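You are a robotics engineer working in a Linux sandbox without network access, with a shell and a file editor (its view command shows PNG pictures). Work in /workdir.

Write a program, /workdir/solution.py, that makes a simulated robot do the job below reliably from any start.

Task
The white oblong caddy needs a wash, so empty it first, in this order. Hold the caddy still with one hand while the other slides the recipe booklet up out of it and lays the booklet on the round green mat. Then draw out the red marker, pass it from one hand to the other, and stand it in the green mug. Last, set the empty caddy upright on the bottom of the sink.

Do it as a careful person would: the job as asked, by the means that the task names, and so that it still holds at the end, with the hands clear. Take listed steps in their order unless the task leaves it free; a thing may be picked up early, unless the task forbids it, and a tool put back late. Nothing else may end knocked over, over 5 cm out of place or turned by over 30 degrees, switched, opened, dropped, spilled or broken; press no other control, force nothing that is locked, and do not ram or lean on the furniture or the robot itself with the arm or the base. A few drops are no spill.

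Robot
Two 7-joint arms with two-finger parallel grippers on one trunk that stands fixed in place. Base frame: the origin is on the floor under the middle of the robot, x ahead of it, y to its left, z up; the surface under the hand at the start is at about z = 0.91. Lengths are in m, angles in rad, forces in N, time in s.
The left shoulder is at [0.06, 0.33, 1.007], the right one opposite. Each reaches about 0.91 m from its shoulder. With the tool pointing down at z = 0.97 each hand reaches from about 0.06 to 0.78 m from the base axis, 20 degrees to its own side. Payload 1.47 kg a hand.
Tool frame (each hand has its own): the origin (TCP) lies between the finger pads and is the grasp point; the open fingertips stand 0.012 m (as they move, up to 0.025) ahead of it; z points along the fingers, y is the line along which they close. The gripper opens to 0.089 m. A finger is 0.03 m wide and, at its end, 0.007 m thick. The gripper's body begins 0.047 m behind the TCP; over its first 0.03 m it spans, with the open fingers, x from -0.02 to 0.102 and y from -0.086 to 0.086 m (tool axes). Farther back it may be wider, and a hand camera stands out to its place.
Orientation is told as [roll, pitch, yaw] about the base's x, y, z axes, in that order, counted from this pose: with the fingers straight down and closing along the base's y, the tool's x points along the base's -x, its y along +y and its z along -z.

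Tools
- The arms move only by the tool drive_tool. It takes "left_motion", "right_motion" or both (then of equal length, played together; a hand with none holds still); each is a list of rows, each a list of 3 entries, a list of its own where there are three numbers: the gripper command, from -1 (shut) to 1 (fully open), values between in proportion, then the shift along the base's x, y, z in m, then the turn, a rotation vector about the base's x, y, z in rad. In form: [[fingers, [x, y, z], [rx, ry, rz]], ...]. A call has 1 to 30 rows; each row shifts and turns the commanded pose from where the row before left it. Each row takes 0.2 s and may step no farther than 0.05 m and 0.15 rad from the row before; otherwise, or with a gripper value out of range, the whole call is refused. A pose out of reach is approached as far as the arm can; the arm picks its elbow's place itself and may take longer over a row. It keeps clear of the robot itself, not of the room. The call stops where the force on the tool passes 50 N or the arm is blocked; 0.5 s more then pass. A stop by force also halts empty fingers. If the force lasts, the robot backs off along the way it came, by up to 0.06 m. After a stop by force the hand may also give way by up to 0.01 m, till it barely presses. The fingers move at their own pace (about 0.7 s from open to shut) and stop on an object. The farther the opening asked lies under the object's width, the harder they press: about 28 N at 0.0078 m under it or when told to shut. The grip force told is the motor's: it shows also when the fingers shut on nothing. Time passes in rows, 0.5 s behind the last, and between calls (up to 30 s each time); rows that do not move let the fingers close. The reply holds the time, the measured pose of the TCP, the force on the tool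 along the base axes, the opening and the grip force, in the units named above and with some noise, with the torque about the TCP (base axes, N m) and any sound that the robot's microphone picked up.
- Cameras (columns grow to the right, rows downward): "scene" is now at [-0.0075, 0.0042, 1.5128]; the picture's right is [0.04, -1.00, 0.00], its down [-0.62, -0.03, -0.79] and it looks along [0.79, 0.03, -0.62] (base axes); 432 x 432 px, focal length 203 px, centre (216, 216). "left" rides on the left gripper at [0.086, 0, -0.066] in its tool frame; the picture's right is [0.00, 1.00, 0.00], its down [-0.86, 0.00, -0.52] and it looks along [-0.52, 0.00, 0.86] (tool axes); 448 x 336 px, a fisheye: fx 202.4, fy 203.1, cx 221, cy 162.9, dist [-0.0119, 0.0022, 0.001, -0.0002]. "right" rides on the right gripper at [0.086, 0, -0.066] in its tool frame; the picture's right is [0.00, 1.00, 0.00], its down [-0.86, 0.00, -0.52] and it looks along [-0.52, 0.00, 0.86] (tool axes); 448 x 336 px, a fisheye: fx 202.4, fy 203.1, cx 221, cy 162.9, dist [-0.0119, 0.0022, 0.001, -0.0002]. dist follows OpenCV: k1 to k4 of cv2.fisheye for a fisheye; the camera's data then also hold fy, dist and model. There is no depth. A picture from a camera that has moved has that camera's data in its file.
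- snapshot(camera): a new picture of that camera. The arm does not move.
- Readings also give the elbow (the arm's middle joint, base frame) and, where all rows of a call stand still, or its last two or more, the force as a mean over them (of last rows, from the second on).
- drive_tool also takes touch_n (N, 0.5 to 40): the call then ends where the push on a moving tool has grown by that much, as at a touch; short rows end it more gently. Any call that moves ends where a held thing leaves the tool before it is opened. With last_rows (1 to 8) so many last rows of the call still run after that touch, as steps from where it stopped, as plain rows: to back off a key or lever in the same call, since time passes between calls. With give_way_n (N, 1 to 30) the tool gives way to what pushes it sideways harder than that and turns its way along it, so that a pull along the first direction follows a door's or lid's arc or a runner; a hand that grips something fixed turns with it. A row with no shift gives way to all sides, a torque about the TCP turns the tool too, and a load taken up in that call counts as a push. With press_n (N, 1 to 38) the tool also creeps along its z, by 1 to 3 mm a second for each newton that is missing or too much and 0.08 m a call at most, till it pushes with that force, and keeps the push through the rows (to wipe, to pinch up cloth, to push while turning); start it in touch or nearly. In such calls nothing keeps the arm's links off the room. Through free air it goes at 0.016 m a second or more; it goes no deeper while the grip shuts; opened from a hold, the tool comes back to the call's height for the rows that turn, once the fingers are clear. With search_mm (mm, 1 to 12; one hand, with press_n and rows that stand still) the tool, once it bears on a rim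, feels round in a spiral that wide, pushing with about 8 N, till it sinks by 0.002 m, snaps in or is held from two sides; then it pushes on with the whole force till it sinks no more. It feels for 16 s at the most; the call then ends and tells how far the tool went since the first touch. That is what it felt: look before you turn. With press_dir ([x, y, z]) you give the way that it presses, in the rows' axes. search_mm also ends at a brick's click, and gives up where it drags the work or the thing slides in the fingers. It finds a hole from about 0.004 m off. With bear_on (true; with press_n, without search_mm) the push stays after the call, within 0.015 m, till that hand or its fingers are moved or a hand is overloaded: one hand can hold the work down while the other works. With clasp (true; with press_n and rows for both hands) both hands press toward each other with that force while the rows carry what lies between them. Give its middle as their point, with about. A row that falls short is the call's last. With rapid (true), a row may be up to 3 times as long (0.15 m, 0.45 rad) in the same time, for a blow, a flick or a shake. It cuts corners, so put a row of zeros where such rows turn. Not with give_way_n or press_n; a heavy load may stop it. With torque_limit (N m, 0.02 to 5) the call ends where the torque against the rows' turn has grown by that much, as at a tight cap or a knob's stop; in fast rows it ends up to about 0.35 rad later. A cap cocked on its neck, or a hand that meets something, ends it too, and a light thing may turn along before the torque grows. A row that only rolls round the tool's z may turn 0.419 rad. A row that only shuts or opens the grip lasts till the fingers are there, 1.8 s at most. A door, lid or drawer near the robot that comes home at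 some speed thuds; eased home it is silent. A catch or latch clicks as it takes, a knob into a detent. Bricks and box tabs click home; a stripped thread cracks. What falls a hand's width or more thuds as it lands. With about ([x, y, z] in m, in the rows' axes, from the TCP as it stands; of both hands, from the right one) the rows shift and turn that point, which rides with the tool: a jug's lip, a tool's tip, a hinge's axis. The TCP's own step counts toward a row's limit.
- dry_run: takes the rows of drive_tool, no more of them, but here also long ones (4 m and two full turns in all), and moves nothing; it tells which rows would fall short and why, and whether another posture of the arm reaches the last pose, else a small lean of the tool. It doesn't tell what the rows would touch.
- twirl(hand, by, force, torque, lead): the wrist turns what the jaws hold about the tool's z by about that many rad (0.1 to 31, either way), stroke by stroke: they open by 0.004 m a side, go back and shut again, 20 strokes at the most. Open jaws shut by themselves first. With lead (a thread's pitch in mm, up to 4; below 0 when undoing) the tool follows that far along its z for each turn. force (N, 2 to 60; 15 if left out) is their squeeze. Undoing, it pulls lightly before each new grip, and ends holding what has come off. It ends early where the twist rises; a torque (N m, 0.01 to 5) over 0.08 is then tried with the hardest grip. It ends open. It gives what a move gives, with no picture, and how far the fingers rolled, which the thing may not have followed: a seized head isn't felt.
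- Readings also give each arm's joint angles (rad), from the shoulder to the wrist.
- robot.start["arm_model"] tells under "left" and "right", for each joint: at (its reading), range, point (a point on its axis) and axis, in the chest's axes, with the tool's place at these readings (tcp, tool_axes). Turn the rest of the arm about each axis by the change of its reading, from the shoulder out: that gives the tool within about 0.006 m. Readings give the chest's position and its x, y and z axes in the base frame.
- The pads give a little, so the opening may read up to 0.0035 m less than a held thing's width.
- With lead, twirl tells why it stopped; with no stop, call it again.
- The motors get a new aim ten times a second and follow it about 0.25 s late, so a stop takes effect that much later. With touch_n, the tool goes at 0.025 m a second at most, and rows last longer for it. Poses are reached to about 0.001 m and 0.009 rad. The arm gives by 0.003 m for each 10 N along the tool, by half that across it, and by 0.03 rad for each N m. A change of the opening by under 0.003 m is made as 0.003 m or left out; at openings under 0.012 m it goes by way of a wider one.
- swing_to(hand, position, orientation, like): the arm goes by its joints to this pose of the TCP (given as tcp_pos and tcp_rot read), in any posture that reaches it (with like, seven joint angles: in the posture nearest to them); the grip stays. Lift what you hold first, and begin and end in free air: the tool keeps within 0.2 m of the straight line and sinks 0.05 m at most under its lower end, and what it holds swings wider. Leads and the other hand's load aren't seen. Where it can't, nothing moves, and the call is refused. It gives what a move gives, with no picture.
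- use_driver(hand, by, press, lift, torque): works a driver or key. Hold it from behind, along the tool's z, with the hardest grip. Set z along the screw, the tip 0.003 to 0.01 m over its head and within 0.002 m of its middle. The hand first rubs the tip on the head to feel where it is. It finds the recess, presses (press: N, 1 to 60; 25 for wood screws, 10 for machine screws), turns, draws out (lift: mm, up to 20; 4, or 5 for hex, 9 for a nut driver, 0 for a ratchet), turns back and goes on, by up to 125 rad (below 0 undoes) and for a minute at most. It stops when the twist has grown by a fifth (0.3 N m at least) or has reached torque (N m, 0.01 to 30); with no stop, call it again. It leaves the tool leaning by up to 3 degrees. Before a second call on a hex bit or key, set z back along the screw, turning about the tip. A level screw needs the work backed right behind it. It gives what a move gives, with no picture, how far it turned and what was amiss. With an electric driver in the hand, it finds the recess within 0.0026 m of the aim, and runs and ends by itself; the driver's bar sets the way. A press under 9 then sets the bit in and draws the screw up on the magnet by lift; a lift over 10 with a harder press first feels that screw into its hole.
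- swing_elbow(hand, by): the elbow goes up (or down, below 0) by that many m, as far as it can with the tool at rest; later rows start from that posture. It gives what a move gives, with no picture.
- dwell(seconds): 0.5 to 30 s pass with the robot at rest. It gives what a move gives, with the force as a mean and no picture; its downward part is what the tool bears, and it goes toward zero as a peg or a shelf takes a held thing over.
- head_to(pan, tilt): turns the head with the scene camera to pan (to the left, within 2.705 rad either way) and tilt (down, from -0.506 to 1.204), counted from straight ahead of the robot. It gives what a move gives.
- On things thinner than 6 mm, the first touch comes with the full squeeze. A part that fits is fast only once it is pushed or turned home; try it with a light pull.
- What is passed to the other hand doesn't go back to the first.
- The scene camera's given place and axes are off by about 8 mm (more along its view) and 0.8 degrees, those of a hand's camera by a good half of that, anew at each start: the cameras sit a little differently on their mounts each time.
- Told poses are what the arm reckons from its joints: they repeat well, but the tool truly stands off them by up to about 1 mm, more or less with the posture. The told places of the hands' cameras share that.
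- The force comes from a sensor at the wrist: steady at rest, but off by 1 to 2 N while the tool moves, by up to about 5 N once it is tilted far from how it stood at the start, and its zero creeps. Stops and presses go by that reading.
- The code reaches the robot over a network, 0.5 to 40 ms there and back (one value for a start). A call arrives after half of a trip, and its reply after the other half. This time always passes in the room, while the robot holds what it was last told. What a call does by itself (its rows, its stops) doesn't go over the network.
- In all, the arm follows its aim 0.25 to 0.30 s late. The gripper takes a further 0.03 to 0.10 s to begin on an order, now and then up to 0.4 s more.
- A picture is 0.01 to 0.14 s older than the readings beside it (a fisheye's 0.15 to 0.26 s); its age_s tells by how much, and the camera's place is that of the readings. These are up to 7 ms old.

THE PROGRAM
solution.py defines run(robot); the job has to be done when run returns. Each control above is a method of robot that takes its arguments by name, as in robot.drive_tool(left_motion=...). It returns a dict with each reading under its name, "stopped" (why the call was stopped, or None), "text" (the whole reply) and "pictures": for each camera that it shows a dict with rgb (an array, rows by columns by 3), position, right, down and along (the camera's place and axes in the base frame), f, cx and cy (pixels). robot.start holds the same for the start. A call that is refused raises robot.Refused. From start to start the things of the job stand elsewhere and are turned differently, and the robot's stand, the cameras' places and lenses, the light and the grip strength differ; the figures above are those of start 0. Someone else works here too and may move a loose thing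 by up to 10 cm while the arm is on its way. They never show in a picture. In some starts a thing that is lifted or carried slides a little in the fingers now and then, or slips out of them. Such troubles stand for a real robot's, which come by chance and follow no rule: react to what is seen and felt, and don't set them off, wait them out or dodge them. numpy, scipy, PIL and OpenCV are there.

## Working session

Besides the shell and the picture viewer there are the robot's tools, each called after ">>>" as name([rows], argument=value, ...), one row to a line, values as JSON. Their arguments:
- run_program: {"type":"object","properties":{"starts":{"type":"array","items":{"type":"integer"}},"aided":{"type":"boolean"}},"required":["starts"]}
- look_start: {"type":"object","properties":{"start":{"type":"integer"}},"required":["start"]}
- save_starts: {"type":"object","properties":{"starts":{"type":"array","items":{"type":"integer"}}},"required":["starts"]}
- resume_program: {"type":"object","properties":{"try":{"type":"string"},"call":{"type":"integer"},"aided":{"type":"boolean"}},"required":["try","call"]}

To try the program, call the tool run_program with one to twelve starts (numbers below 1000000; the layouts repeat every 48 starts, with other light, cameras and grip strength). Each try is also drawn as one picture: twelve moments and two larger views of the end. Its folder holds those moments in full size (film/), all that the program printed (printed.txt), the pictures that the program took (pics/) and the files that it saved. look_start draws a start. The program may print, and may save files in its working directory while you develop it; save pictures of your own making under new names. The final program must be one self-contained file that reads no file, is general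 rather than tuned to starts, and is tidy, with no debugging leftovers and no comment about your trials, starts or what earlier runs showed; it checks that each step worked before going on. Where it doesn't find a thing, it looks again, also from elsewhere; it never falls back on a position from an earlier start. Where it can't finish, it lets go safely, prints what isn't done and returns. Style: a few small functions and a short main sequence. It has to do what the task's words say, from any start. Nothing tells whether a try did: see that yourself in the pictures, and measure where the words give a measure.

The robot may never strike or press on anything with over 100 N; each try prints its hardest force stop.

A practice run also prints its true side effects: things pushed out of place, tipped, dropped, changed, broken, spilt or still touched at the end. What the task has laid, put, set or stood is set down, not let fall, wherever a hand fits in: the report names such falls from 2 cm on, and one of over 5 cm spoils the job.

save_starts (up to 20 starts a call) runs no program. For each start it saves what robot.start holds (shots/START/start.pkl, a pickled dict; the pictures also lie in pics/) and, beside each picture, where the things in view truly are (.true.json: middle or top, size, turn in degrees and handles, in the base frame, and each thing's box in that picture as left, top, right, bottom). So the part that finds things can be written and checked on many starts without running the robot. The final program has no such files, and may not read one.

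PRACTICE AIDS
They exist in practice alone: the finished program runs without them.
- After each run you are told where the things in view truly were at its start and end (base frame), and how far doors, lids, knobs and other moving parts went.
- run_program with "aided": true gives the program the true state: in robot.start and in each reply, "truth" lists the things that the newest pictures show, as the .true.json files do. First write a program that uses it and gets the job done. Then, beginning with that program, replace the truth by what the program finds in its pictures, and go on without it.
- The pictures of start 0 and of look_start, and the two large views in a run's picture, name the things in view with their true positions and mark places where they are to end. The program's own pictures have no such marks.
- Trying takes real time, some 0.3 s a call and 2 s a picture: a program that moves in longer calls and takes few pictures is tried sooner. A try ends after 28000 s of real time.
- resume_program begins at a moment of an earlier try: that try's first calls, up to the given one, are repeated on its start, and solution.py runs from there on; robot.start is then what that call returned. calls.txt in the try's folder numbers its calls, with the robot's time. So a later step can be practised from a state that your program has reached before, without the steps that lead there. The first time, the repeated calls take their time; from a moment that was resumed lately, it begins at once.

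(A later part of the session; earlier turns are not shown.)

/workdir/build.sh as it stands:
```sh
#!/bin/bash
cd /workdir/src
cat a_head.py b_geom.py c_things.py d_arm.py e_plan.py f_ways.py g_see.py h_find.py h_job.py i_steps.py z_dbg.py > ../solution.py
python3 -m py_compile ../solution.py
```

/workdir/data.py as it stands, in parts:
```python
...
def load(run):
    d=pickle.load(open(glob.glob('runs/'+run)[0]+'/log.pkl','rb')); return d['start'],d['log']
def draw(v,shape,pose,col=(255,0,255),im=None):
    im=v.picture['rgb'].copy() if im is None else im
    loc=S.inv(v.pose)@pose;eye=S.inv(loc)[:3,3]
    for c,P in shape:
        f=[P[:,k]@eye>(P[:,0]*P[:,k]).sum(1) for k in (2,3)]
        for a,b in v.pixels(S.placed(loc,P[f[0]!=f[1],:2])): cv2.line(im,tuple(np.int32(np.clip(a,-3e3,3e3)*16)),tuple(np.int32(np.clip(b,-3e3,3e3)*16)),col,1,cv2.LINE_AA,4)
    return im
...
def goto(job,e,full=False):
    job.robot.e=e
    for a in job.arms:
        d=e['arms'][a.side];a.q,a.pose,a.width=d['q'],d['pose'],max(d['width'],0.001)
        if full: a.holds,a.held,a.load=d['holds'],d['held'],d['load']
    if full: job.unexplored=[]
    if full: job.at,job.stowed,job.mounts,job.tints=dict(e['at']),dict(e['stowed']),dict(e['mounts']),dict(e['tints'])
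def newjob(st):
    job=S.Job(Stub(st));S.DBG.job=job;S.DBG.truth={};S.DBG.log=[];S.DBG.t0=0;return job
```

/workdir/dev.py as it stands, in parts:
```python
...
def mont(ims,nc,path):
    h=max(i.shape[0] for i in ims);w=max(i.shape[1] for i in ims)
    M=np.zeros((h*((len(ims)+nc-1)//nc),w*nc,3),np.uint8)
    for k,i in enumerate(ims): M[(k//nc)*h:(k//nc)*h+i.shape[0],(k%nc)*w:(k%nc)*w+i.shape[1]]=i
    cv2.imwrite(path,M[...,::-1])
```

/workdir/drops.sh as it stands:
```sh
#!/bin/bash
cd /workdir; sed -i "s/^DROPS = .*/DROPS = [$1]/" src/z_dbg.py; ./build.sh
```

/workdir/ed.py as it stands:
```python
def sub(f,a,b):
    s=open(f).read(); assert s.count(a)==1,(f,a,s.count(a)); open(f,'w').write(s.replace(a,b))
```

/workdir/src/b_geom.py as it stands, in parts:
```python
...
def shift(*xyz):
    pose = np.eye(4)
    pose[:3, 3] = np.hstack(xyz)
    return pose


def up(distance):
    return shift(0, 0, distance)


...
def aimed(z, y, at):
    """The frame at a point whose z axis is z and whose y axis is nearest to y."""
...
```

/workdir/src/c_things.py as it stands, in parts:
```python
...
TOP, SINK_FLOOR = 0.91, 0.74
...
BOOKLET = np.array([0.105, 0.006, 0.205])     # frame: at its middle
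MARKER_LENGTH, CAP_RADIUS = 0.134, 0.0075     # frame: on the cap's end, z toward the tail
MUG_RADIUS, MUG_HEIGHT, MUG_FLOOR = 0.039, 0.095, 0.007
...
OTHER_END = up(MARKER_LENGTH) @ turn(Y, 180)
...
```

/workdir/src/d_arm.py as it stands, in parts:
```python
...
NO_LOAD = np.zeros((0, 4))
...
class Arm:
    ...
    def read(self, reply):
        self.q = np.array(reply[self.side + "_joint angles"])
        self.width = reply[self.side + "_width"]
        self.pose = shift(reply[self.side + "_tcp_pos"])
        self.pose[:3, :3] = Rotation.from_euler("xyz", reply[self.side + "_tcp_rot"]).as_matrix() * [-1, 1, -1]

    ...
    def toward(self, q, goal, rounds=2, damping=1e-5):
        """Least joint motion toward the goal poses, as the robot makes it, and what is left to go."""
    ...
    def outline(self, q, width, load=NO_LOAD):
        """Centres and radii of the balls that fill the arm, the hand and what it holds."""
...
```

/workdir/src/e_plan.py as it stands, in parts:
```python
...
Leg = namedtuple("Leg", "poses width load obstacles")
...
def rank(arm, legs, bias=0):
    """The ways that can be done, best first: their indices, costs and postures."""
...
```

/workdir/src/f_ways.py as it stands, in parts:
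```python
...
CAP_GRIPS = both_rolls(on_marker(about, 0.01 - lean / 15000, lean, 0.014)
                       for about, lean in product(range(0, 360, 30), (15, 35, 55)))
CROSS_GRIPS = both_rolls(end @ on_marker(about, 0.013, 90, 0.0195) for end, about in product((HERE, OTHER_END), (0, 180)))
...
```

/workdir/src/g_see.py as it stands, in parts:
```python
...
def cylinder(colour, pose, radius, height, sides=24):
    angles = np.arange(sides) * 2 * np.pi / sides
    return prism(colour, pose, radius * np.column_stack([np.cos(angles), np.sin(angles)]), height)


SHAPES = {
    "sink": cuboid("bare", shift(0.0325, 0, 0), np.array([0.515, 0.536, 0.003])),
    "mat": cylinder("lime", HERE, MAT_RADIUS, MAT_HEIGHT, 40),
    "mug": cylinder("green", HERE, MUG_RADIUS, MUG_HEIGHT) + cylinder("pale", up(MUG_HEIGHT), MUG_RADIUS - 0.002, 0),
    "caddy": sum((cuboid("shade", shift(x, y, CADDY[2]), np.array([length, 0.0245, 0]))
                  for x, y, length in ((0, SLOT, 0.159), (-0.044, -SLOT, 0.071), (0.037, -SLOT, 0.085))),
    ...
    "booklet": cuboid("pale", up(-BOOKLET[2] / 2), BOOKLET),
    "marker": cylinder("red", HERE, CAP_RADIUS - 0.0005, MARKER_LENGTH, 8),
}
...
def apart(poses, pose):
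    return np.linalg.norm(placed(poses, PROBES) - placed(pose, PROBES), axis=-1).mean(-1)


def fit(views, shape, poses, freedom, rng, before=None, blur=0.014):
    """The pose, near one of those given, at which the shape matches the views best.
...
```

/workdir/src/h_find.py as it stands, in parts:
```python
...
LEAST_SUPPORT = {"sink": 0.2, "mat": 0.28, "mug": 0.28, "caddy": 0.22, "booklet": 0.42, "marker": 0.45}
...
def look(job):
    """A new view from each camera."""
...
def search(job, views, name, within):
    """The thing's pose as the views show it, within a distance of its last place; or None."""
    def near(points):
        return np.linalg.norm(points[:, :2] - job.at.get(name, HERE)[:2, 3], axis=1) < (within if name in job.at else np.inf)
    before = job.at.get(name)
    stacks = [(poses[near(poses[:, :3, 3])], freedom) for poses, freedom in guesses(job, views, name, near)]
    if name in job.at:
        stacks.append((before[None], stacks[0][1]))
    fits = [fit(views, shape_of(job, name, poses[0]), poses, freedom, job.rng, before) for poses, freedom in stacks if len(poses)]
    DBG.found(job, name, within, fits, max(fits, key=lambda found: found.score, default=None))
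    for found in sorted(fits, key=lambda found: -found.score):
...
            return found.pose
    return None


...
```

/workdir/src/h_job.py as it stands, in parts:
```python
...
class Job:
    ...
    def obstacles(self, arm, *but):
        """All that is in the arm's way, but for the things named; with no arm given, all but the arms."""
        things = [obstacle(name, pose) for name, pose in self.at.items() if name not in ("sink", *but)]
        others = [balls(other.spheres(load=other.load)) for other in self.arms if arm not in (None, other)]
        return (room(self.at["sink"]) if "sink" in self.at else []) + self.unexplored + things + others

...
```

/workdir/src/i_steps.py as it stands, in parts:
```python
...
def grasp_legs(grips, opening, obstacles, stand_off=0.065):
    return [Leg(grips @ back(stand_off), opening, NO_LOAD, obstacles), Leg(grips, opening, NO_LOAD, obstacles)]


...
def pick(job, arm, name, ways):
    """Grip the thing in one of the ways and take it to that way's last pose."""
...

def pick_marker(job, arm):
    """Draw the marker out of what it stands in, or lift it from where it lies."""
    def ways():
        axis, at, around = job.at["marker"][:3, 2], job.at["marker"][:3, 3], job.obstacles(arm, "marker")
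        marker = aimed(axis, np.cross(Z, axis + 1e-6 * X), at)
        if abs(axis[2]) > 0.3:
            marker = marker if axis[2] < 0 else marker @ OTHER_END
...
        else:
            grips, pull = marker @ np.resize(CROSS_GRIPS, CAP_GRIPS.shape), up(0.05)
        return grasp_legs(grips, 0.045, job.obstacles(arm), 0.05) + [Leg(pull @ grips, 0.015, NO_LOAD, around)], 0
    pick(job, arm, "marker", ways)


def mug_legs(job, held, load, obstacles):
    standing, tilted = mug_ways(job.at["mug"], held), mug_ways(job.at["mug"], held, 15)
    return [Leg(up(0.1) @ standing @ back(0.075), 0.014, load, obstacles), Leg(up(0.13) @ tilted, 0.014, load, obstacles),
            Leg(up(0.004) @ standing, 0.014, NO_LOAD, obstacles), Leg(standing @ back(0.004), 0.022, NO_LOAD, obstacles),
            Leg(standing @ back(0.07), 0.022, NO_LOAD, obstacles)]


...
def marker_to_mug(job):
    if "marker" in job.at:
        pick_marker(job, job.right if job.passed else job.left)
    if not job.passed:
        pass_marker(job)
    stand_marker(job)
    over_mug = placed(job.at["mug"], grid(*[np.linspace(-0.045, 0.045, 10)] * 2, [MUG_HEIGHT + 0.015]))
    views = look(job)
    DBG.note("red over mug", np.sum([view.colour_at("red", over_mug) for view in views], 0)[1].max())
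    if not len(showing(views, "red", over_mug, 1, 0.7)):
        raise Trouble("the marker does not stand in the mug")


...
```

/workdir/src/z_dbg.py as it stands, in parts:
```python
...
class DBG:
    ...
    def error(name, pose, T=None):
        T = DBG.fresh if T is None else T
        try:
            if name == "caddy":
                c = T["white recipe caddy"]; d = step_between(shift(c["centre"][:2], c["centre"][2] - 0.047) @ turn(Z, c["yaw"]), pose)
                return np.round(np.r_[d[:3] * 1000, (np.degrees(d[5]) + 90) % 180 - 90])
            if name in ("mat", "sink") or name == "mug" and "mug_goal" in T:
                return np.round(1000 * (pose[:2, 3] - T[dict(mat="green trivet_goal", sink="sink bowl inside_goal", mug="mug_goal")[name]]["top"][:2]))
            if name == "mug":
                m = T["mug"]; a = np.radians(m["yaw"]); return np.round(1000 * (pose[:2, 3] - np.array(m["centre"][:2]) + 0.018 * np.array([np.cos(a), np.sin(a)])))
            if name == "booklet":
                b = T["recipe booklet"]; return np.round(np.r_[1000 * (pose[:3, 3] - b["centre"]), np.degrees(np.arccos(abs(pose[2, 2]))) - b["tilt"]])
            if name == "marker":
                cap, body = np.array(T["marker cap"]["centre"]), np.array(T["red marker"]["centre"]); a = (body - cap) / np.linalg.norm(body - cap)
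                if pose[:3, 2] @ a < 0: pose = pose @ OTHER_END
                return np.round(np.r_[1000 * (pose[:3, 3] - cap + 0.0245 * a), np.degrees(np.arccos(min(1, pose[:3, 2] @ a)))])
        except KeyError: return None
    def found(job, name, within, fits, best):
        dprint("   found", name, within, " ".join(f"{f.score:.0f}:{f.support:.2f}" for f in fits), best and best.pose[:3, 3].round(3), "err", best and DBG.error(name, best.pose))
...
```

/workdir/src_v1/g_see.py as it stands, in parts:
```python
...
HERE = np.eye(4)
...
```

```bash
cd /workdir && python3 summ.py 013 | cut -c1-150 | grep -v 'no free way' | head -70; for s in 49 51 54 72 74 75 76 77; do echo $s; grep -A1 DROP runs/013_start$s/dbg.txt | cut -c1-150; done
```

```text
013_start49 plans r9 l15 l22 l9 l19 r17 r14 | -4 off4 -2 red2.3
     L7 TROUBLE the marker slipped out of the left hand  <136.0 l n=1  p=[0.4569, 0.1002, 1.1846] w=0.0 F=[-0.1, -0.3, -0.1] q=[0.4, 0.2, 0.1, 1.2, 0.
     L15 TROUBLE the caddy slipped out of the left hand  <290.8 l n=1  p=[0.5244, 0.0809, 1.0388] w=0.0 F=[0.0, -0.3, -0.5] q=[-0.2, 0.2, 0.8, 1.6, -0
     L16 found caddy 0.14 71:0.19 -118:0.04 [ 0.441 -0.     0.91 ] err [-11. -11.  18.  -0.]
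     L17 found caddy 0.28 -10:0.14 -41:0.07 -243:0.04 [ 0.496 -0.103  0.91 ] err [  44. -114.   18.  -70.]
     L18 found caddy inf 50:0.19 15:0.23 -60:0.04 [0.437 0.003 0.91 ] err [-15.  -8.  18.  -0.]
     L19 found caddy 0.14 -5:0.12 -34:0.01 [0.578 0.494 0.74 ] err [ 126.  483. -152.  -39.]
     L20 found caddy 0.14 25:0.12 25:0.12 [0.578 0.494 0.74 ] err [ 126.  483. -152.  -39.]
     L21 found caddy 0.14 23:0.12 23:0.11 [0.578 0.494 0.74 ] err [ 126.  483. -152.  -39.]
     L22 found caddy 0.14 26:0.12 26:0.12 [0.577 0.494 0.74 ] err [ 125.  483. -152.  -40.]
013_start51 plans r11 l17 | -4 off3
     L7 140.3 l n=1  p=[0.2986, 0.1209, 1.1586] w=0.0 F=[0.0, -0.5, 0.0]   thud
     L7 TROUBLE the marker slipped out of the left hand  <140.3 l n=1  p=[0.2986, 0.1209, 1.1586] w=0.0 F=[0.0, -0.5, 0.0] q=[1.1, -0.6, -0.3, 2.0, -0
     L15 TROUBLE the marker is not to be seen  <274.4 r n=22  p=[0.3796, 0.1343, 1.1953] w=0.0883 F=[0.6, -1.0, -0.1] q=[0.2, -0.4, 0.8, 2.2, -0.5, 0.
     L23 TROUBLE the marker is not to be seen  <403.6 r n=25  p=[0.4797, 0.1113, 1.1239] w=0.0883 F=[0.7, -0.2, 0.7] q=[2.6, -0.6, -1.5, 1.7, -0.4, 0.
     L31 TROUBLE the marker is not to be seen  <536.1 r n=16  p=[0.4112, 0.163, 1.1372] w=0.0883 F=[0.3, -0.3, 0.6] q=[1.7, 0.0, -0.8, 1.7, -0.0, 0.8,
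     L39 TROUBLE the marker is not to be seen  <663.3 r n=25  p=[0.4409, 0.162, 1.1503] w=0.0883 F=[0.7, -0.4, 0.0] q=[1.5, 0.2, -0.7, 1.5, 0.2, 1.0, 
013_start54 plans r10 l16 l10 l9 l9 | -2 off8
     L7 TROUBLE the marker slipped out of the left hand  <134.1 l n=1  p=[0.4406, 0.0295, 1.1301] w=0.0 F=[0.0, 0.2, -0.3] q=[0.3, 0.0, 0.2, 1.6, 0.2,
013_start72 plans r12 l13 l13 l11 l10 | -2 off11
     L4 found booklet 0.28 76:0.39 94:0.28 77:0.39 [0.403 0.023 0.922] err [ 32.  -8. -95.  75.]
     L6 found booklet inf 49:0.35 76:0.26 48:0.35 [ 0.396 -0.004  0.919] err [ 25. -35. -98.  77.]
     L6 TROUBLE the booklet is not to be seen  <82.4 r n=23  p=[0.3849, 0.1292, 1.2386] w=0.0888 F=[0.5, -0.8, 0.0] q=[1.7, -0.3, -0.6, 1.9, -0.4, 0.7
     L12 found booklet inf 46:0.37 91:0.27 49:0.34 [ 0.403 -0.02   0.915] err [  31.  -50. -102.   74.]
     L12 TROUBLE the booklet is not to be seen  <169.4 r n=25  p=[0.3911, 0.1108, 1.2269] w=0.0888 F=[-0.2, -1.0, -0.5] q=[0.9, -0.1, -0.0, 1.6, 0.2, 
     L19 TROUBLE the marker slipped out of the left hand  <276.0 l n=1  p=[0.5064, -0.0382, 1.174] w=0.0 F=[0.2, -0.4, -0.1] q=[1.0, 0.1, -0.3, 1.4, -
013_start74 plans r9 l14 l10 l21 r18 r15 | -1 off21 0 red2.9 -2
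     L2 MOVED white recipe caddy [0.59, 0.026, 0.959] -179.0 -> [0.591, 0.022, 0.959] -178.0
     L7 TROUBLE the marker slipped out of the left hand  <139.1 l n=1  p=[0.4396, 0.0256, 1.179] w=0.0 F=[0.1, -0.2, -0.2] q=[0.5, 0.1, 0.1, 1.3, 0.1,
     L9 found caddy 0.14 78:0.33 7:0.15 32:0.21 [0.512 0.093 0.91 ] err [-79.  70.  -2.   1.]
     L11 found caddy 0.14 30:0.21 17:0.23 -51:0.06 [0.538 0.076 0.91 ] err [-53.  53.  -2.  89.]
013_start75 plans l16 r15 | -6 off11 1 red2.8 0
013_start76 plans r10 l9 l9 | -4 off4
     L1 found mug 0.14 140:0.48 [ 0.736 -0.086  0.91 ] err [11. -7.]
     L2 MOVED white recipe caddy [0.434, -0.005, 0.957] 30.0 -> [0.435, -0.01, 0.957] 29.0
     L7 TROUBLE the marker slipped out of the left hand  <127.1 l n=1  p=[0.5576, 0.0357, 1.1656] w=0.0 F=[0.5, 0.1, -0.1] q=[0.4, 0.3, 0.3, 1.2, -0.5
     L8 found mug 0.14 158:0.47 158:0.47 [ 0.736 -0.086  0.91 ] err [11. -7.]
     L9 found mug 0.14 157:0.47 157:0.46 [ 0.736 -0.085  0.91 ] err [11. -6.]
     L11 found mug 0.14 159:0.47 159:0.47 [ 0.736 -0.085  0.91 ] err [11. -6.]
     L12 found mug 0.14 159:0.47 159:0.46 [ 0.735 -0.085  0.91 ] err [10. -6.]
     L14 found mug 0.14 158:0.46 158:0.46 [ 0.735 -0.085  0.91 ] err [10. -6.]
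     L15 found mug 0.14 161:0.47 161:0.47 [ 0.735 -0.085  0.91 ] err [10. -6.]
     L17 found mug 0.14 179:0.50 179:0.51 [ 0.735 -0.085  0.91 ] err [10. -6.]
013_start77 plans l17 l21 r21 r17 | -8 off7 3 red2.9
     L7 TROUBLE the marker slipped out of the left hand  <134.0 l n=1  p=[0.4904, 0.0539, 1.1288] w=0.0 F=[-0.8, 0.1, 0.1] q=[1.1, 0.1, -0.6, 1.5, 0.1
     L15 TROUBLE the caddy slipped out of the left hand  <270.0 l n=1  p=[0.5637, 0.2197, 1.0305] w=0.0 F=[-0.9, 0.8, 0.1] q=[0.4, 0.2, -0.1, 1.6, -0.
     L16 found caddy 0.14 -38:0.09 -93:0.05 [0.49  0.222 0.74 ] err [-177.   -6.   18.   70.]
     L17 found caddy 0.28 -10:0.16 -39:0.08 -76:0.10 [0.4   0.085 0.91 ] err [-267. -143.  188.  -21.]
     L18 found caddy inf 53:0.27 -19:0.10 -17:0.13 [ 0.594 -0.326  0.91 ] err [ -73. -554.  188.  -14.]
     L19 found caddy 0.14 146:0.27 146:0.27 [ 0.592 -0.324  0.91 ] err [ -75. -552.  188.  -14.]
     L20 found caddy 0.14 154:0.27 155:0.27 [ 0.592 -0.324  0.91 ] err [ -75. -552.  188.  -14.]
     L21 found caddy 0.14 158:0.27 157:0.27 [ 0.592 -0.323  0.91 ] err [ -75. -551.  188.  -15.]
     L22 found caddy 0.14 159:0.27 159:0.27 [ 0.592 -0.323  0.91 ] err [ -75. -551.  188.  -15.]
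49
   # DROP ('marker', 'left')
 136.0 l n=1  p=[0.4569, 0.1002, 1.1846] w=0.0 F=[-0.1, -0.3, -0.1] q=[0.4, 0.2, 0.1, 1.2, 0.0, 1.9, -0.4]  
--
   # DROP ('caddy', 'left')
 290.8 l n=1  p=[0.5244, 0.0809, 1.0388] w=0.0 F=[0.0, -0.3, -0.5] q=[-0.2, 0.2, 0.8, 1.6, -0.1, 1.4, -0.3]  
51
   # DROP ('marker', 'left')
 140.3 l n=1  p=[0.2986, 0.1209, 1.1586] w=0.0 F=[0.0, -0.5, 0.0] q=[1.1, -0.6, -0.3, 2.0, -0.1, 1.6, -1.8]  thud
54
   # DROP ('marker', 'left')
 134.1 l n=1  p=[0.4406, 0.0295, 1.1301] w=0.0 F=[0.0, 0.2, -0.3] q=[0.3, 0.0, 0.2, 1.6, 0.2, 1.6, -0.1]  
72
   # DROP ('marker', 'left')
 276.0 l n=1  p=[0.5064, -0.0382, 1.174] w=0.0 F=[0.2, -0.4, -0.1] q=[1.0, 0.1, -0.3, 1.4, -0.2, 1.3, -2.6]  
74
   # DROP ('marker', 'left')
 139.1 l n=1  p=[0.4396, 0.0256, 1.179] w=0.0 F=[0.1, -0.2, -0.2] q=[0.5, 0.1, 0.1, 1.3, 0.1, 1.7, 0.8]  
75
76
   # DROP ('marker', 'left')
 127.1 l n=1  p=[0.5576, 0.0357, 1.1656] w=0.0 F=[0.5, 0.1, -0.1] q=[0.4, 0.3, 0.3, 1.2, -0.5, 1.5, 1.2]  
77
   # DROP ('marker', 'left')
 134.0 l n=1  p=[0.4904, 0.0539, 1.1288] w=0.0 F=[-0.8, 0.1, 0.1] q=[1.1, 0.1, -0.6, 1.5, 0.1, 1.5, -1.0]  
--
   # DROP ('caddy', 'left')
 270.0 l n=1  p=[0.5637, 0.2197, 1.0305] w=0.0 F=[-0.9, 0.8, 0.1] q=[0.4, 0.2, -0.1, 1.6, -0.2, 1.5, 2.1]  
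```

```bash
cd /workdir && grep -v '# check' runs/013_start49/dbg.txt | cut -c1-140 | awk '/DROP/{f=1} f' | sed -n '12,75p'
```

```text
 151.3 r n=2  p=[0.341, -0.3156, 1.2693] w=0.0884 F=[-0.1, 0.5, -0.8] q=[0.1, -0.8, -0.4, 2.1, 0.6, 1.5, -2.0]  
   look 8 regroup
   found caddy 0.14 303:0.36 302:0.36 [0.457 0.004 0.91 ] err [-1. -2.  0.  0.]
   found mat 0.14 174:0.48 174:0.48 [ 0.488 -0.25   0.91 ] err [ 0. -0.]
   found mug 0.14 204:0.57 205:0.57 [ 0.725 -0.074  0.91 ] err [-0. -0.]
   found booklet 0.14 491:1.03 492:1.04 [ 0.486 -0.246  0.925] err [-2. -1.  6. -1.]
   found marker 0.14 -61:0.00 400:1.61 -74:0.00 [0.459 0.122 0.924] err [-5. -1.  1.  3.]
   # ways 36 36 4.7
   # plan left 23 5.1
 167.1 l n=20  p=[0.4183, 0.2385, 0.9884] w=0.0444 F=[-0.3, -0.4, -0.3] q=[-0.7, -0.6, 0.8, 2.3, 0.4, 1.2, -1.4]  
   look 9 marker_to_mug/pick_marker/pick
   found marker 0.14 -51:0.00 988:1.91 988:1.92 [0.466 0.124 0.918] err [-1.  0. -6.  3.]
   # reach marker 0.0073 [inf]
   # ways 18 18 8.2
   # plan left 65 9.1
 175.1 l n=21  p=[0.4742, 0.1909, 1.0094] w=0.0444 F=[0.1, 0.0, -0.4] q=[-1.0, -0.0, 1.2, 1.9, 0.3, 1.4, 0.4]  
 179.9 l n=21  p=[0.4603, 0.1392, 0.9879] w=0.0444 F=[-0.1, -0.6, -0.2] q=[-0.9, -0.4, 1.2, 2.1, 0.4, 1.2, 2.0]  
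   look 10 marker_to_mug/pick_marker/pick
   found marker 0.14 -59:0.10 977:1.96 1032:2.00 [0.465 0.128 0.918] err [-2.  5. -4.  2.]
   # reach marker 0.0036 [6.92688847]
 182.5 l n=2  p=[0.4589, 0.1418, 0.9869] w=0.0444 F=[-0.1, -0.4, -0.1] q=[-0.9, -0.4, 1.2, 2.1, 0.4, 1.2, 2.1]  
 185.1 l n=3 {'touch_n': 6} p=[0.46, 0.1406, 0.9368] w=0.0444 F=[0.2, -0.3, -0.6] q=[-1.0, -0.3, 1.3, 2.2, 0.4, 1.0, 2.1]  
 186.3 l n=1  p=[0.46, 0.1408, 0.9375] w=0.0124 F=[-0.2, -0.3, -0.6] q=[-1.0, -0.3, 1.3, 2.2, 0.4, 1.0, 2.1]  
 188.0 l n=6  p=[0.4595, 0.1412, 0.9869] w=0.0124 F=[0.0, -0.3, -0.8] q=[-0.9, -0.4, 1.2, 2.1, 0.4, 1.2, 2.1]  
   # ways 69 62 16.6
   # plan left 57 19.0
 206.8 l n=24  p=[0.577, -0.0307, 1.0964] w=0.0124 F=[-0.3, 0.4, -0.6] q=[-0.5, 0.5, 0.9, 1.8, 1.5, 1.1, 0.9]  
   # ways 11 11 16.2
   # plan right 68 16.7
 213.4 r n=22  p=[0.4853, -0.2579, 1.2174] w=0.04 F=[-0.3, 0.8, -0.7] q=[0.1, -0.2, -0.4, 1.9, 1.0, 1.6, -0.5]  
 218.4 r n=22  p=[0.5772, -0.1045, 1.1073] w=0.04 F=[-0.4, 0.6, -0.5] q=[0.3, 0.1, -0.2, 1.6, 0.8, 1.3, 1.5]  
   look 11 marker_to_mug/pass_marker
   found caddy 0.14 93:0.19 93:0.19 [0.46  0.006 0.91 ] err [2. 0. 0. 1.]
   # reach marker 0.0007 [5.75977105]
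 222.4 r n=2  p=[0.5766, -0.1034, 1.1077] w=0.04 F=[-0.2, 0.6, -0.3] q=[0.3, 0.1, -0.2, 1.7, 0.8, 1.3, 1.5]  
 225.6 r n=4 {'touch_n': 6} p=[0.578, -0.0583, 1.0605] w=0.04 F=[0.1, 0.7, -0.6] q=[0.3, 0.2, -0.1, 1.7, 0.9, 1.2, 1.5]  
 226.8 r n=1  p=[0.5778, -0.0586, 1.0606] w=0.0132 F=[-0.8, 0.6, -0.3] q=[0.3, 0.2, -0.1, 1.7, 0.9, 1.2, 1.5]  
 227.9 l n=1  p=[0.5774, -0.0303, 1.0965] w=0.0372 F=[-0.8, 0.2, -0.2] q=[-0.5, 0.5, 0.9, 1.8, 1.5, 1.1, 0.9]  
 229.9 l n=7  p=[0.5772, 0.0401, 1.0961] w=0.0372 F=[-0.5, 0.3, -0.3] q=[-0.6, 0.4, 0.9, 1.9, 1.4, 1.2, 1.0]  
   # ways 77 77 0.9
   # plan left 27 1.1
 235.0 l n=16  p=[0.4464, 0.0231, 1.3125] w=0.0888 F=[-0.2, 0.0, -0.5] q=[-0.6, -0.1, 0.8, 1.4, 0.8, 1.6, 1.6]  
 238.8 l n=16  p=[0.3492, 0.2435, 1.308] w=0.0888 F=[0.0, -0.3, -0.6] q=[-0.9, -0.6, 0.5, 1.5, 0.4, 2.0, 2.1]  
   # ways 14 14 11.2
   # plan right 9 13.5
 242.9 r n=11  p=[0.6877, -0.1116, 1.1613] w=0.0132 F=[-0.3, -0.1, -0.5] q=[0.4, 0.2, -0.2, 1.5, 0.5, 0.9, 2.4]  
   look 12 marker_to_mug/stand_marker
   found mug 0.14 267:0.50 266:0.50 [ 0.729 -0.077  0.91 ] err [ 4. -3.]
   # reach mug 0.0044 [10.99161509]
 245.5 r n=2  p=[0.6922, -0.114, 1.1609] w=0.0132 F=[0.0, -0.1, -0.4] q=[0.4, 0.2, -0.2, 1.5, 0.5, 0.9, 2.4]  
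 246.8 r n=4  p=[0.709, -0.0964, 1.1299] w=0.0132 F=[0.0, 0.0, -0.6] q=[0.4, 0.2, -0.1, 1.7, 1.0, 0.5, 2.0]  
 251.9 r n=9 {'touch_n': 5} p=[0.7256, -0.0788, 1.0241] w=0.0132 F=[0.0, -0.2, -0.4] q=[0.4, 0.4, -0.2, 1.6, 0.7, 0.6, 2.2]  
 254.5 r n=17 {'touch_n': 3} p=[0.7264, -0.0797, 1.0011] w=0.0132 F=[-0.2, 0.3, 0.3] q=[0.4, 0.4, -0.1, 1.6, 0.7, 0.6, 2.2] STOP stopped in 
   # short of floor -0.0025
   look 13 marker_to_mug/stand_marker/set_down
 255.9 r n=1  p=[0.7262, -0.0796, 1.0016] w=0.0216 F=[-0.7, 0.6, 0.9] q=[0.4, 0.4, -0.1, 1.6, 0.7, 0.6, 2.2]  
 257.9 r n=7  p=[0.6948, -0.1119, 1.0553] w=0.0216 F=[-0.1, -0.1, -0.2] q=[0.4, 0.3, -0.2, 1.7, 0.7, 0.6, 2.2]  
   # ways 84 84 0.7
   # plan right 24 1.0
 263.4 r n=19  p=[0.3258, -0.2399, 1.2901] w=0.0888 F=[0.4, -0.5, -0.2] q=[0.5, -0.8, 0.1, 1.9, -0.4, 1.6, 2.2]  
   look 14 marker_to_mug
   # red over mug 2.2586958
   # ways 16 16 1.9
   # plan left 6 2.2
```

```bash
cd /workdir && cat > mshow.py <<'E'
import sys,glob
from dev import *
ims=[]
for spec in sys.argv[2:]:
    r,what=spec.split(':');L=pickle.load(open(glob.glob('runs/'+r)[0]+'/log.pkl','rb'))['log']
    for a in what.split(','):
        i=int(a.rstrip('slr'))
        for c in ('scene','left','right'):
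            if c[0] in a:
                im=L[i]['pics'][c]['rgb'].copy()
                if c=='scene': im=np.ascontiguousarray(im[40:376])
                cv2.putText(im,f"{r[-7:]} {i}{c[0]} {L[i]['tag'][-30:]}",(3,14),0,0.5,(255,0,0)); ims.append(im)
mont(ims,int(sys.argv[1]),'v/a.png')
E
python3 mshow.py 3 013_start49:13r,14r,16r 013_start72:3slr 013_start74:9sl 013_start77:16l
```

```text
(no output)
```

View /workdir/v/a.png

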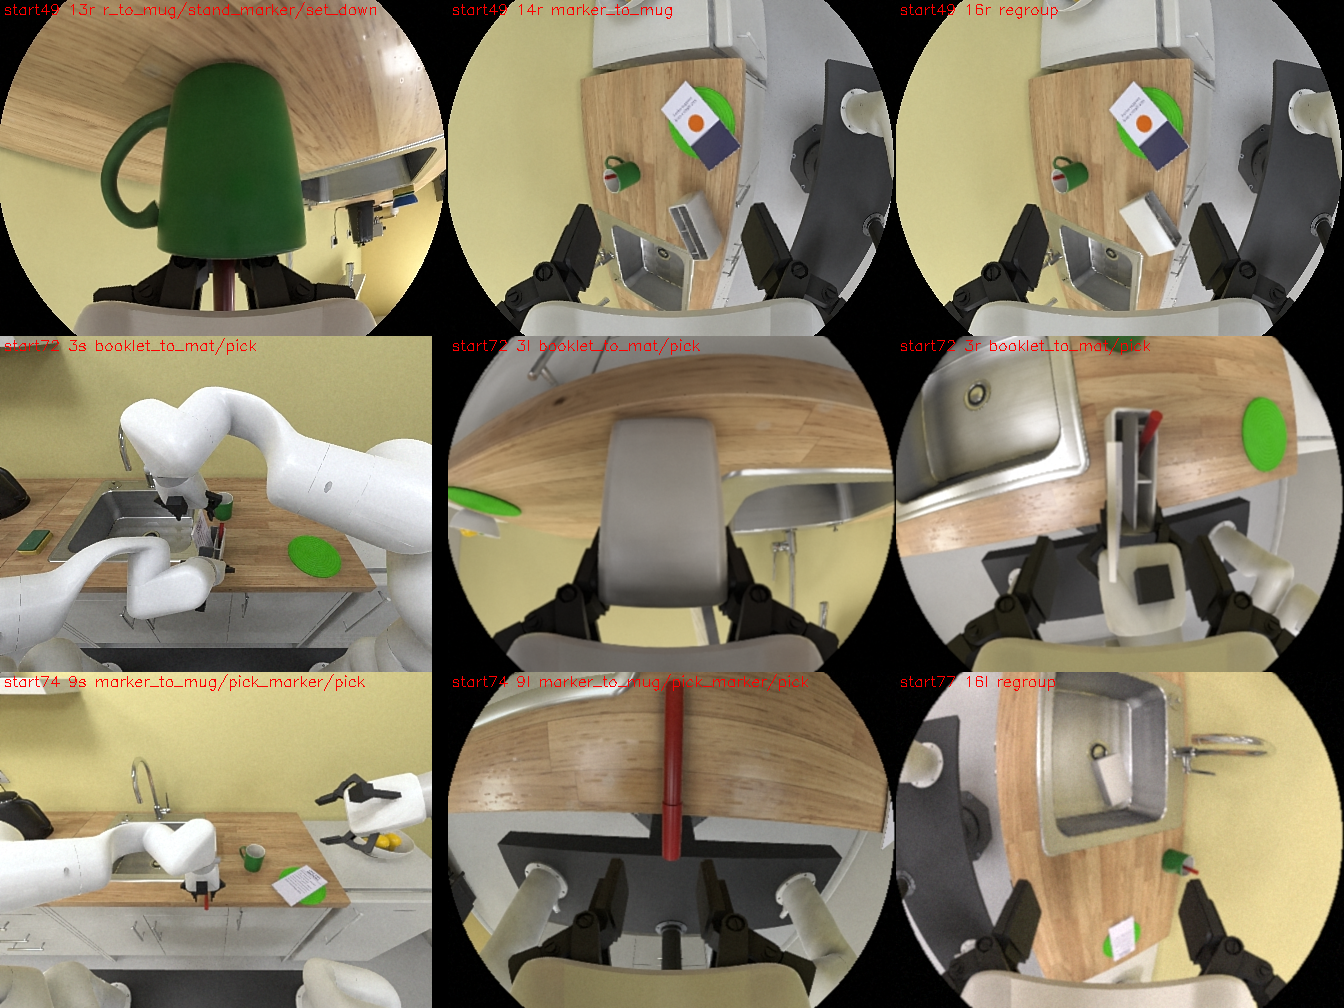

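```bash
cd /workdir && cat > r9.py <<'E'
from data import *
def why(arm,q,leg,margin=0.001):
    c,r=arm.outline(q[None],leg.width,leg.load);c=c[0];n=len(arm.RADII);pad=r+0.008*(np.arange(len(r))<n)
    g=[(o(c)-pad) for o in leg.obstacles]
    return [(i,int(x.argmin()),round(x.min()*1000,1)) for i,x in enumerate(g) if x.min()<0.005]
for run in ('013_start54','013_start72','013_start76'):
    st,L=load(run);job=newjob(st);e=L[-1];goto(job,e,True);arm=job.left
    m=job.at['marker'];print(run,m[:3,3].round(4),m[:3,2].round(3),list(job.stowed),[ (x['tag'][-12:],x['at']['marker'][2,3].round(3)) for x in L[-9:]])
    axis=m[:3,2];m=S.aimed(axis,np.cross(S.Z,axis),m[:3,3])
    legs=S.grasp_legs(m@S.CROSS_GRIPS,0.045,job.obstacles(arm),0.05)
    w,c,p=S.rank(arm,legs[:1])
    for k in np.unique(w,return_index=True)[1]:
        q=arm.toward(p[k,:1],legs[1].poses[w[k]][None],10)[0][0];print(w[k],why(arm,q,legs[1]))
E
OMP_NUM_THREADS=1 python3 r9.py; grep 'found marker' runs/013_start54/dbg.txt runs/013_start76/dbg.txt | cut -c1-150
```

```text
013_start54 [0.3954 0.1576 0.9117] [ 0.448 -0.894  0.013] [] [('regroup', np.float64(0.911)), ('ip_caddy_end', np.float64(0.911)), ('oser/regroup', np.float64(0.911)), ('regroup', np.float64(0.911)), ('ip_caddy_end', np.float64(0.911)), ('oser/regroup', np.float64(0.911)), ('regroup', np.float64(0.912)), ('ip_caddy_end', np.float64(0.912)), ('oser/regroup', np.float64(0.912))]
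0 [(0, 17, np.float64(-3.1))]
1 [(0, 11, np.float64(-3.1))]
013_start72 [ 0.5055 -0.0538  0.907 ] [ 0.359 -0.93   0.074] [] [('regroup', np.float64(0.907)), ('ip_caddy_end', np.float64(0.907)), ('oser/regroup', np.float64(0.907)), ('regroup', np.float64(0.907)), ('ip_caddy_end', np.float64(0.907)), ('oser/regroup', np.float64(0.907)), ('regroup', np.float64(0.907)), ('ip_caddy_end', np.float64(0.907)), ('oser/regroup', np.float64(0.907))]
6 [(0, 11, np.float64(0.3))]
7 [(0, 17, np.float64(0.3))]
013_start76 [0.6896 0.0858 0.9119] [-0.918 -0.395  0.023] [] [('regroup', np.float64(0.906)), ('ip_caddy_end', np.float64(0.906)), ('oser/regroup', np.float64(0.906)), ('regroup', np.float64(0.906)), ('ip_caddy_end', np.float64(0.906)), ('oser/regroup', np.float64(0.906)), ('regroup', np.float64(0.912)), ('ip_caddy_end', np.float64(0.912)), ('oser/regroup', np.float64(0.912))]
0 [(0, 17, np.float64(-2.8))]
1 [(0, 11, np.float64(-2.8))]
6 [(0, 11, np.float64(-0.4))]
7 [(0, 17, np.float64(-0.4))]
runs/013_start54/dbg.txt:   found marker 0.14 370:1.20 349:1.15 360:1.25 [ 0.551 -0.019  1.029] err [-1.  0. -3.  1.]
runs/013_start54/dbg.txt:   found marker 0.14 -60:0.00 541:1.96 -67:-0.00 [0.396 0.158 0.911] err [ 2.  3. -8.  1.]
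runs/013_start54/dbg.txt:   found marker 0.14 565:1.95 565:1.94 [0.396 0.158 0.911] err [ 1.  3. -8.  1.]
runs/013_start54/dbg.txt:   found marker 0.14 -38:0.16 543:1.83 543:1.83 [0.396 0.158 0.911] err [ 1.  2. -7.  2.]
runs/013_start54/dbg.txt:   found marker 0.14 -69:-0.00 545:1.82 545:1.82 [0.396 0.158 0.911] err [ 1.  2. -7.  2.]
runs/013_start54/dbg.txt:   found marker 0.14 -9:0.29 541:1.81 541:1.81 [0.395 0.158 0.911] err [ 1.  2. -7.  2.]
runs/013_start54/dbg.txt:   found marker 0.14 -7:0.30 538:1.80 538:1.80 [0.395 0.158 0.911] err [ 1.  2. -7.  2.]
runs/013_start54/dbg.txt:   found marker 0.14 -8:0.29 540:1.81 541:1.81 [0.395 0.158 0.912] err [ 1.  2. -7.  2.]
runs/013_start54/dbg.txt:   found marker 0.14 -20:0.25 537:1.80 538:1.80 [0.395 0.158 0.912] err [ 1.  2. -7.  2.]
runs/013_start54/dbg.txt:   found marker 0.14 -13:0.27 543:1.81 544:1.81 [0.395 0.158 0.912] err [ 1.  2. -7.  2.]
runs/013_start76/dbg.txt:   found marker 0.14 220:0.89 184:1.04 219:0.88 [0.509 0.009 1.03 ] err [ 3.  0. -1.  2.]
runs/013_start76/dbg.txt:   found marker 0.14 -26:0.19 284:1.46 -77:-0.00 [0.692 0.09  0.906] err None
runs/013_start76/dbg.txt:   found marker 0.14 310:1.45 310:1.45 [0.692 0.09  0.906] err None
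runs/013_start76/dbg.txt:   found marker 0.14 324:1.52 325:1.51 [0.692 0.09  0.906] err None
runs/013_start76/dbg.txt:   found marker 0.14 327:1.52 328:1.52 [0.692 0.09  0.906] err None
runs/013_start76/dbg.txt:   found marker 0.14 328:1.53 328:1.53 [0.692 0.09  0.906] err None
runs/013_start76/dbg.txt:   found marker 0.14 322:1.50 327:1.52 [0.692 0.09  0.906] err None
runs/013_start76/dbg.txt:   found marker 0.14 345:1.70 357:1.76 [0.69  0.086 0.912] err None
runs/013_start76/dbg.txt:   found marker 0.14 369:1.71 369:1.71 [0.69  0.086 0.912] err None
runs/013_start76/dbg.txt:   found marker 0.14 372:1.73 372:1.73 [0.689 0.086 0.913] err None
```

```bash
cd /workdir && cat > e1.py <<'E'
from ed import sub
sub('src/g_see.py','''    "marker": cylinder("red", HERE, CAP_RADIUS - 0.0005, MARKER_LENGTH, 8),''','''    "marker": cylinder("red", HERE, CAP_RADIUS, 0.049, 8) + cylinder("red", up(0.049), 0.0062, MARKER_LENGTH - 0.049, 8),''')
sub('src/h_find.py','''        stacks.append((before[None], stacks[0][1]))
''','''        stacks += [(before[None] @ end, stacks[0][1]) for end in (HERE, OTHER_END)[:1 + (name == "marker")]]
''')
sub('src/h_find.py','''        if found.support > LEAST_SUPPORT[name] * (0.5 if name == "caddy" and found.pose[2, 3] < TOP - 0.1 else 1):
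''','''        expected = before is not None and apart(found.pose, before) < 0.015
        if found.support > LEAST_SUPPORT[name] * (0.6 if expected else 1):
''')
s=open('src/i_steps.py').read()
a=s.index('def pick_marker');b=s.index('def mug_legs')
s=s[:a]+'''def marker_ways(job, arm):
    """Ways to draw the marker out of what it stands in, or to lift it, best by its cap, from where it lies."""
    axis, at = job.at["marker"][:3, 2], job.at["marker"][:3, 3]
    marker = aimed(axis, np.cross(Z, axis + 1e-6 * X), at)
    if abs(axis[2]) > 0.3:
        marker = marker if axis[2] < 0 else marker @ OTHER_END
        grips, pull = marker @ CAP_GRIPS, shift(-0.13 * marker[:3, 2] + 0.025 * Z)
    else:
        grips, pull = marker @ np.resize(CROSS_GRIPS, CAP_GRIPS.shape), up(0.05)
        grips[:, 2, 3] = np.maximum(grips[:, 2, 3], (TOP if at[2] > TOP - 0.05 else SINK_FLOOR) + 0.0275)
    out = Leg(pull @ grips, 0.015, NO_LOAD, job.obstacles(arm, "marker"))
    return grasp_legs(grips, 0.045, job.obstacles(arm), 0.05) + [out], 200 * np.linalg.norm(grips[:, :3, 3] - at, axis=1)


'''+s[b:]
s=s.replace('''        pick_marker(job, job.right if job.passed else job.left)
''','''        arm = job.right if job.passed else job.left
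        pick(job, arm, "marker", lambda: marker_ways(job, arm))
''')
open('src/i_steps.py','w').write(s)
E
python3 e1.py && ./drops.sh '' && cat > r10.py <<'E'
from data import *
import glob,os
S.DBG.found=lambda *a:None
for d in sorted(glob.glob('runs/01[0-3]*')):
    run=os.path.basename(d);st,L=load(run);job=newjob(st);out=[]
    for i,e in enumerate(L):
        lying='marker' in e['at'] and abs(e['at']['marker'][2,2])<0.3 or (i and L[i-1]['arms']['left']['holds'] is None and 'regroup'==e['tag'] and 'marker' in e['at'] and 'marker' not in e['stowed'] and run[:3]=='013')
        if ('pick_marker' in e['tag'] or lying) and len(out)<3:
            goto(job,e,True);S.DBG.note=lambda *a:None;S.dprint=lambda *a:None
            v=S.look(job);p=S.search(job,v,'marker',0.14);T=e['truth']
            if p is None: out.append(f'L{i} None');continue
            try:
                a=np.subtract(T['red marker']['centre'],T['marker cap']['centre']);err=S.DBG.error('marker',p,e['fresh'])
                out.append(f"L{i}{'ly' if lying else ''} {None if err is None else err.astype(int).tolist()}{'' if a@p[:3,2]>0 else ' FLIP'}")
            except KeyError: pass
    print(run,*out,flush=True)
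E
OMP_NUM_THREADS=1 timeout 550 python3 r10.py
```

```text
010_start2 L7 [-1, -1, 2, 4]
010_start21 L7 [-2, -1, 2, 1]
010_start5 L7 [-1, -2, 3, 2]
010_start9 L10 [3, -1, 16, 6]
011_start0 L10 None
011_start12 L11 [4, 0, 32, 13]
011_start14 L7 [-7, -2, 5, 6]
011_start17 L11 [-2, 1, -1, 1]
011_start20 L7 [-1, -2, 1, 1]
011_start23 L10 [0, -1, 5, 6]
011_start31 L10 [0, -2, 3, 3]
011_start39 L10 [0, 0, -1, 2]
011_start4 L7 [-1, 3, 1, 1]
011_start40 L25 [-1, 2, 0, 1]
011_start45 L7 [0, 0, 0, 3]
011_start8 L10 [0, -1, 4, 4]
012_start55 L10 [0, 0, 1, 2]
012_start58 L7 [2, -5, 7, 2]
012_start59 L13 None
012_start61 L7 None
012_start63
012_start65 L12 [-2, 3, -4, 4]
012_start66 L7 [-1, 2, 1, 1]
012_start67 L7 None
012_start70 L7 None FLIP
012_start73
012_start80 L7 None
012_start88 L14 [-1, -1, 1, 1]
013_start49 L7 [-1, -1, -1, 3] L8ly [-6, -3, 3, 1] L9ly [1, -5, 2, 2]
013_start51 L7 None L8 None L12 None
013_start54 L7 [-1, 0, -1, 1] L8ly [2, 1, -7, 0] L9ly [2, 2, -8, 1]
013_start72 L19 [0, -1, 2, 1] L20ly [3, -3, -4, 1] L21ly [3, -4, -3, 3] FLIP
013_start74 L7 [3, 0, 3, 4] L8ly [3, 7, -2, 1] L9ly [1, 1, 7, 2]
013_start75 L7 [4, 3, 16, 6] FLIP
013_start76 L7 [2, 0, 1, 4] L8ly None L9ly None
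013_start77 L7 None L8ly None FLIP L9ly [-2, 0, 3, 2] FLIP
```

```bash
cd /workdir && cat > e1.py <<'E'
from ed import sub
sub('src/g_see.py','''    "marker": cylinder("red", HERE, CAP_RADIUS, 0.049, 8) + cylinder("red", up(0.049), 0.0062, MARKER_LENGTH - 0.049, 8),''','''    "marker": [(colour, np.where(pieces[..., 2:] > CAP_LENGTH, [0.83, 0.83, 1], 1) * pieces)
               for colour, pieces in cylinder("red", HERE, CAP_RADIUS, MARKER_LENGTH, 8)],''')
sub('src/c_things.py','''MARKER_LENGTH, CAP_RADIUS = 0.134, 0.0075     # frame: on the cap's end, z toward the tail''','''MARKER_LENGTH = 0.134                         # frame: on the cap's end, z toward the tail
CAP_RADIUS, CAP_LENGTH = 0.0075, 0.049''')
E
python3 e1.py && ./build.sh && sed -i "s/out.append(f'L{i} None')/out.append(f'L{i} LOST')/" r10.py && OMP_NUM_THREADS=1 timeout 550 python3 r10.py | tr '\n' ';'
```

```text
010_start2 L7 [-1, 0, 0, 2];010_start21 L7 [-3, -1, 1, 1];010_start5 L7 [-1, -1, 0, 0];010_start9 L10 [2, 0, 2, 0];011_start0 L10 None;011_start12 L11 [3, 1, 12, 5] FLIP;011_start14 L7 [-5, -2, 7, 1] FLIP;011_start17 L11 [-1, 0, -1, 6] FLIP;011_start20 L7 [-1, -1, 1, 0];011_start23 L10 [0, -1, 0, 3];011_start31 L10 [0, -1, 0, 1];011_start39 L10 [0, 0, -3, 1];011_start4 L7 [-1, 2, 1, 1];011_start40 L25 [-1, 0, -1, 1];011_start45 L7 [0, 1, -1, 2];011_start8 L10 [0, -1, 1, 1];012_start55 L10 [0, 0, 1, 2];012_start58 L7 [3, -8, 17, 10] FLIP;012_start59 L13 None;012_start61 L7 None;012_start63;012_start65 L12 [-2, 3, -3, 5] FLIP;012_start66 L7 [0, 0, 0, 4] FLIP;012_start67 L7 None;012_start70 L7 None;012_start73;012_start80 L7 None;012_start88 L14 [-1, -1, 0, 1];013_start49 L7 [-1, -1, -2, 1] L8ly [-4, -1, 0, 1] L9ly [1, -7, 2, 4];013_start51 L7 None L8 LOST L12 LOST;013_start54 L7 [-1, 0, -2, 2] L8ly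 [1, 3, -8, 1] L9ly [2, 2, -8, 1];013_start72 L19 [0, -1, 1, 2] L20ly [4, -4, -4, 2] L21ly [3, -4, -4, 2] FLIP;013_start74 L7 [3, 0, 3, 3] L8ly [4, 7, -2, 1] L9ly [1, 1, 2, 4];013_start75 L7 [0, 1, 0, 2];013_start76 L7 [2, 0, 0, 6] L8ly None L9ly None;013_start77 L7 None L8ly None FLIP L9ly [-1, 0, 3, 2] FLIP;
```

```bash
cd /workdir && cat > r11.py <<'E'
from data import *
S.dprint=lambda *a:None
ims=[]
for run,I in (('013_start49',(8,9,10)),('013_start74',(8,9,10,11)),('013_start77',(8,9,10)),('013_start72',(20,)),('013_start54',(8,))):
    st,L=load(run);job=newjob(st)
    for i in I:
        e=L[i]
        if 'marker' not in e['at']: continue
        goto(job,e,True);v=S.look(job);T=e['truth']
        cap,body=np.array(T['marker cap']['centre']),np.array(T['red marker']['centre']);a=(body-cap)/np.linalg.norm(body-cap)
        p=S.aimed(a,np.cross(S.Z,a),cap-0.0245*a);o=[]
        for q in (p,p@S.OTHER_END):
            for _ in range(2):
                f=S.fit(v,S.SHAPES['marker'],q[None],S.ROLLS,job.rng,None);o.append(round(f.score))
        print(run,i,e['tag'][-10:],o,T['marker cap']['size'],T['red marker']['size'],'marker cap' in e['fresh'])
        if 'pick' in e['tag']: ims.append(cv2.resize(draw(v[1],S.SHAPES['marker'],p)[:240,120:330],None,fx=2,fy=2))
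mont(ims,4,'v/a.png')
E
OMP_NUM_THREADS=1 python3 r11.py
```

```text
013_start49 8 regroup [406, 405, 393, 395] [0.015, 0.015, 0.049] [0.013, 0.013, 0.102] True
013_start49 9 arker/pick [1002, 1018, 977, 975] [0.015, 0.015, 0.049] [0.013, 0.013, 0.102] True
013_start49 10 arker/pick [1017, 1017, 970, 956] [0.015, 0.015, 0.049] [0.013, 0.013, 0.102] True
013_start74 8 regroup [490, 498, 486, 479] [0.015, 0.015, 0.049] [0.013, 0.013, 0.102] True
013_start74 9 arker/pick [1007, 1009, 943, 923] [0.015, 0.015, 0.049] [0.013, 0.013, 0.102] True
013_start74 10 arker/pick [1007, 1003, 944, 930] [0.015, 0.015, 0.049] [0.013, 0.013, 0.102] True
013_start77 8 regroup [184, 184, 183, 185] [0.015, 0.015, 0.049] [0.013, 0.013, 0.102] False
013_start77 9 arker/pick [342, 338, 350, 349] [0.015, 0.015, 0.049] [0.013, 0.013, 0.102] True
013_start77 10 arker/pick [370, 371, 376, 387] [0.015, 0.015, 0.049] [0.013, 0.013, 0.102] True
013_start72 20 regroup [433, 431, 412, 407] [0.015, 0.015, 0.049] [0.013, 0.013, 0.102] True
013_start54 8 regroup [541, 543, 545, 541] [0.015, 0.015, 0.049] [0.013, 0.013, 0.102] True
```

```bash
cd /workdir && cat > e1.py <<'E'
from ed import sub
sub('src/h_find.py','''        stacks += [(before[None] @ end, stacks[0][1]) for end in (HERE, OTHER_END)[:1 + (name == "marker")]]
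''','''        ends = (HERE, OTHER_END) if name == "marker" and name not in job.stowed else (HERE,)
        stacks += [(before[None] @ end, stacks[0][1]) for end in ends]
''')
E
python3 e1.py && ./build.sh && OMP_NUM_THREADS=1 timeout 550 python3 r10.py | tr '\n' ';'; grep ^DROPS solution.py
```

```text
010_start2 L7 [-1, 0, 0, 2];010_start21 L7 [-3, -1, 1, 1];010_start5 L7 [-1, -1, 0, 0];010_start9 L10 [2, 0, 2, 0];011_start0 L10 None;011_start12 L11 [1, 1, 1, 2];011_start14 L7 [-4, -2, 3, 1];011_start17 L11 [-2, 1, -3, 1];011_start20 L7 [-1, -1, 1, 0];011_start23 L10 [0, -1, 0, 3];011_start31 L10 [0, -1, 0, 1];011_start39 L10 [0, 0, -3, 1];011_start4 L7 [-1, 2, 1, 1];011_start40 L25 [-1, 0, -1, 1];011_start45 L7 [0, 1, -1, 2];011_start8 L10 [0, -1, 1, 1];012_start55 L10 [0, 0, 1, 2];012_start58 L7 [2, -5, 8, 2];012_start59 L13 None;012_start61 L7 None;012_start63;012_start65 L12 [-3, 5, -4, 1];012_start66 L7 [0, 1, -1, 3];012_start67 L7 None;012_start70 L7 None;012_start73;012_start80 L7 None;012_start88 L14 [-1, -1, 0, 1];013_start49 L7 [-1, -1, -2, 1] L8ly [-4, -1, -1, 3] L9ly [0, -3, 1, 4];013_start51 L7 None L8 LOST L12 LOST;013_start54 L7 [-1, 0, -2, 2] L8ly [1, 2, -7, 1] L9ly [2, 3, -8, 1];013_start72 L19 [0, -1, 1, 2] L20ly [3, -3, -4, 2] L21ly [3, -4, -4, 2] FLIP;013_start74 L7 [3, 0, 3, 3] L8ly [5, 7, -2, 1] L9ly [0, 1, 6, 3];013_start75 L7 [0, 1, 0, 2];013_start76 L7 [2, 0, 0, 6] L8ly None L9ly None;013_start77 L7 None L8ly None FLIP L9ly [-1, 1, 4, 1] FLIP;DROPS = []
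```

```bash
cd /workdir && python3 - <<'E'
from ed import sub
sub('src/i_steps.py','shift(-0.13 * marker[:3, 2] + 0.025 * Z)','shift(0.11 * Z - 0.03 * marker[:3, 2])')
E
./build.sh
```

```text
(no output)
```

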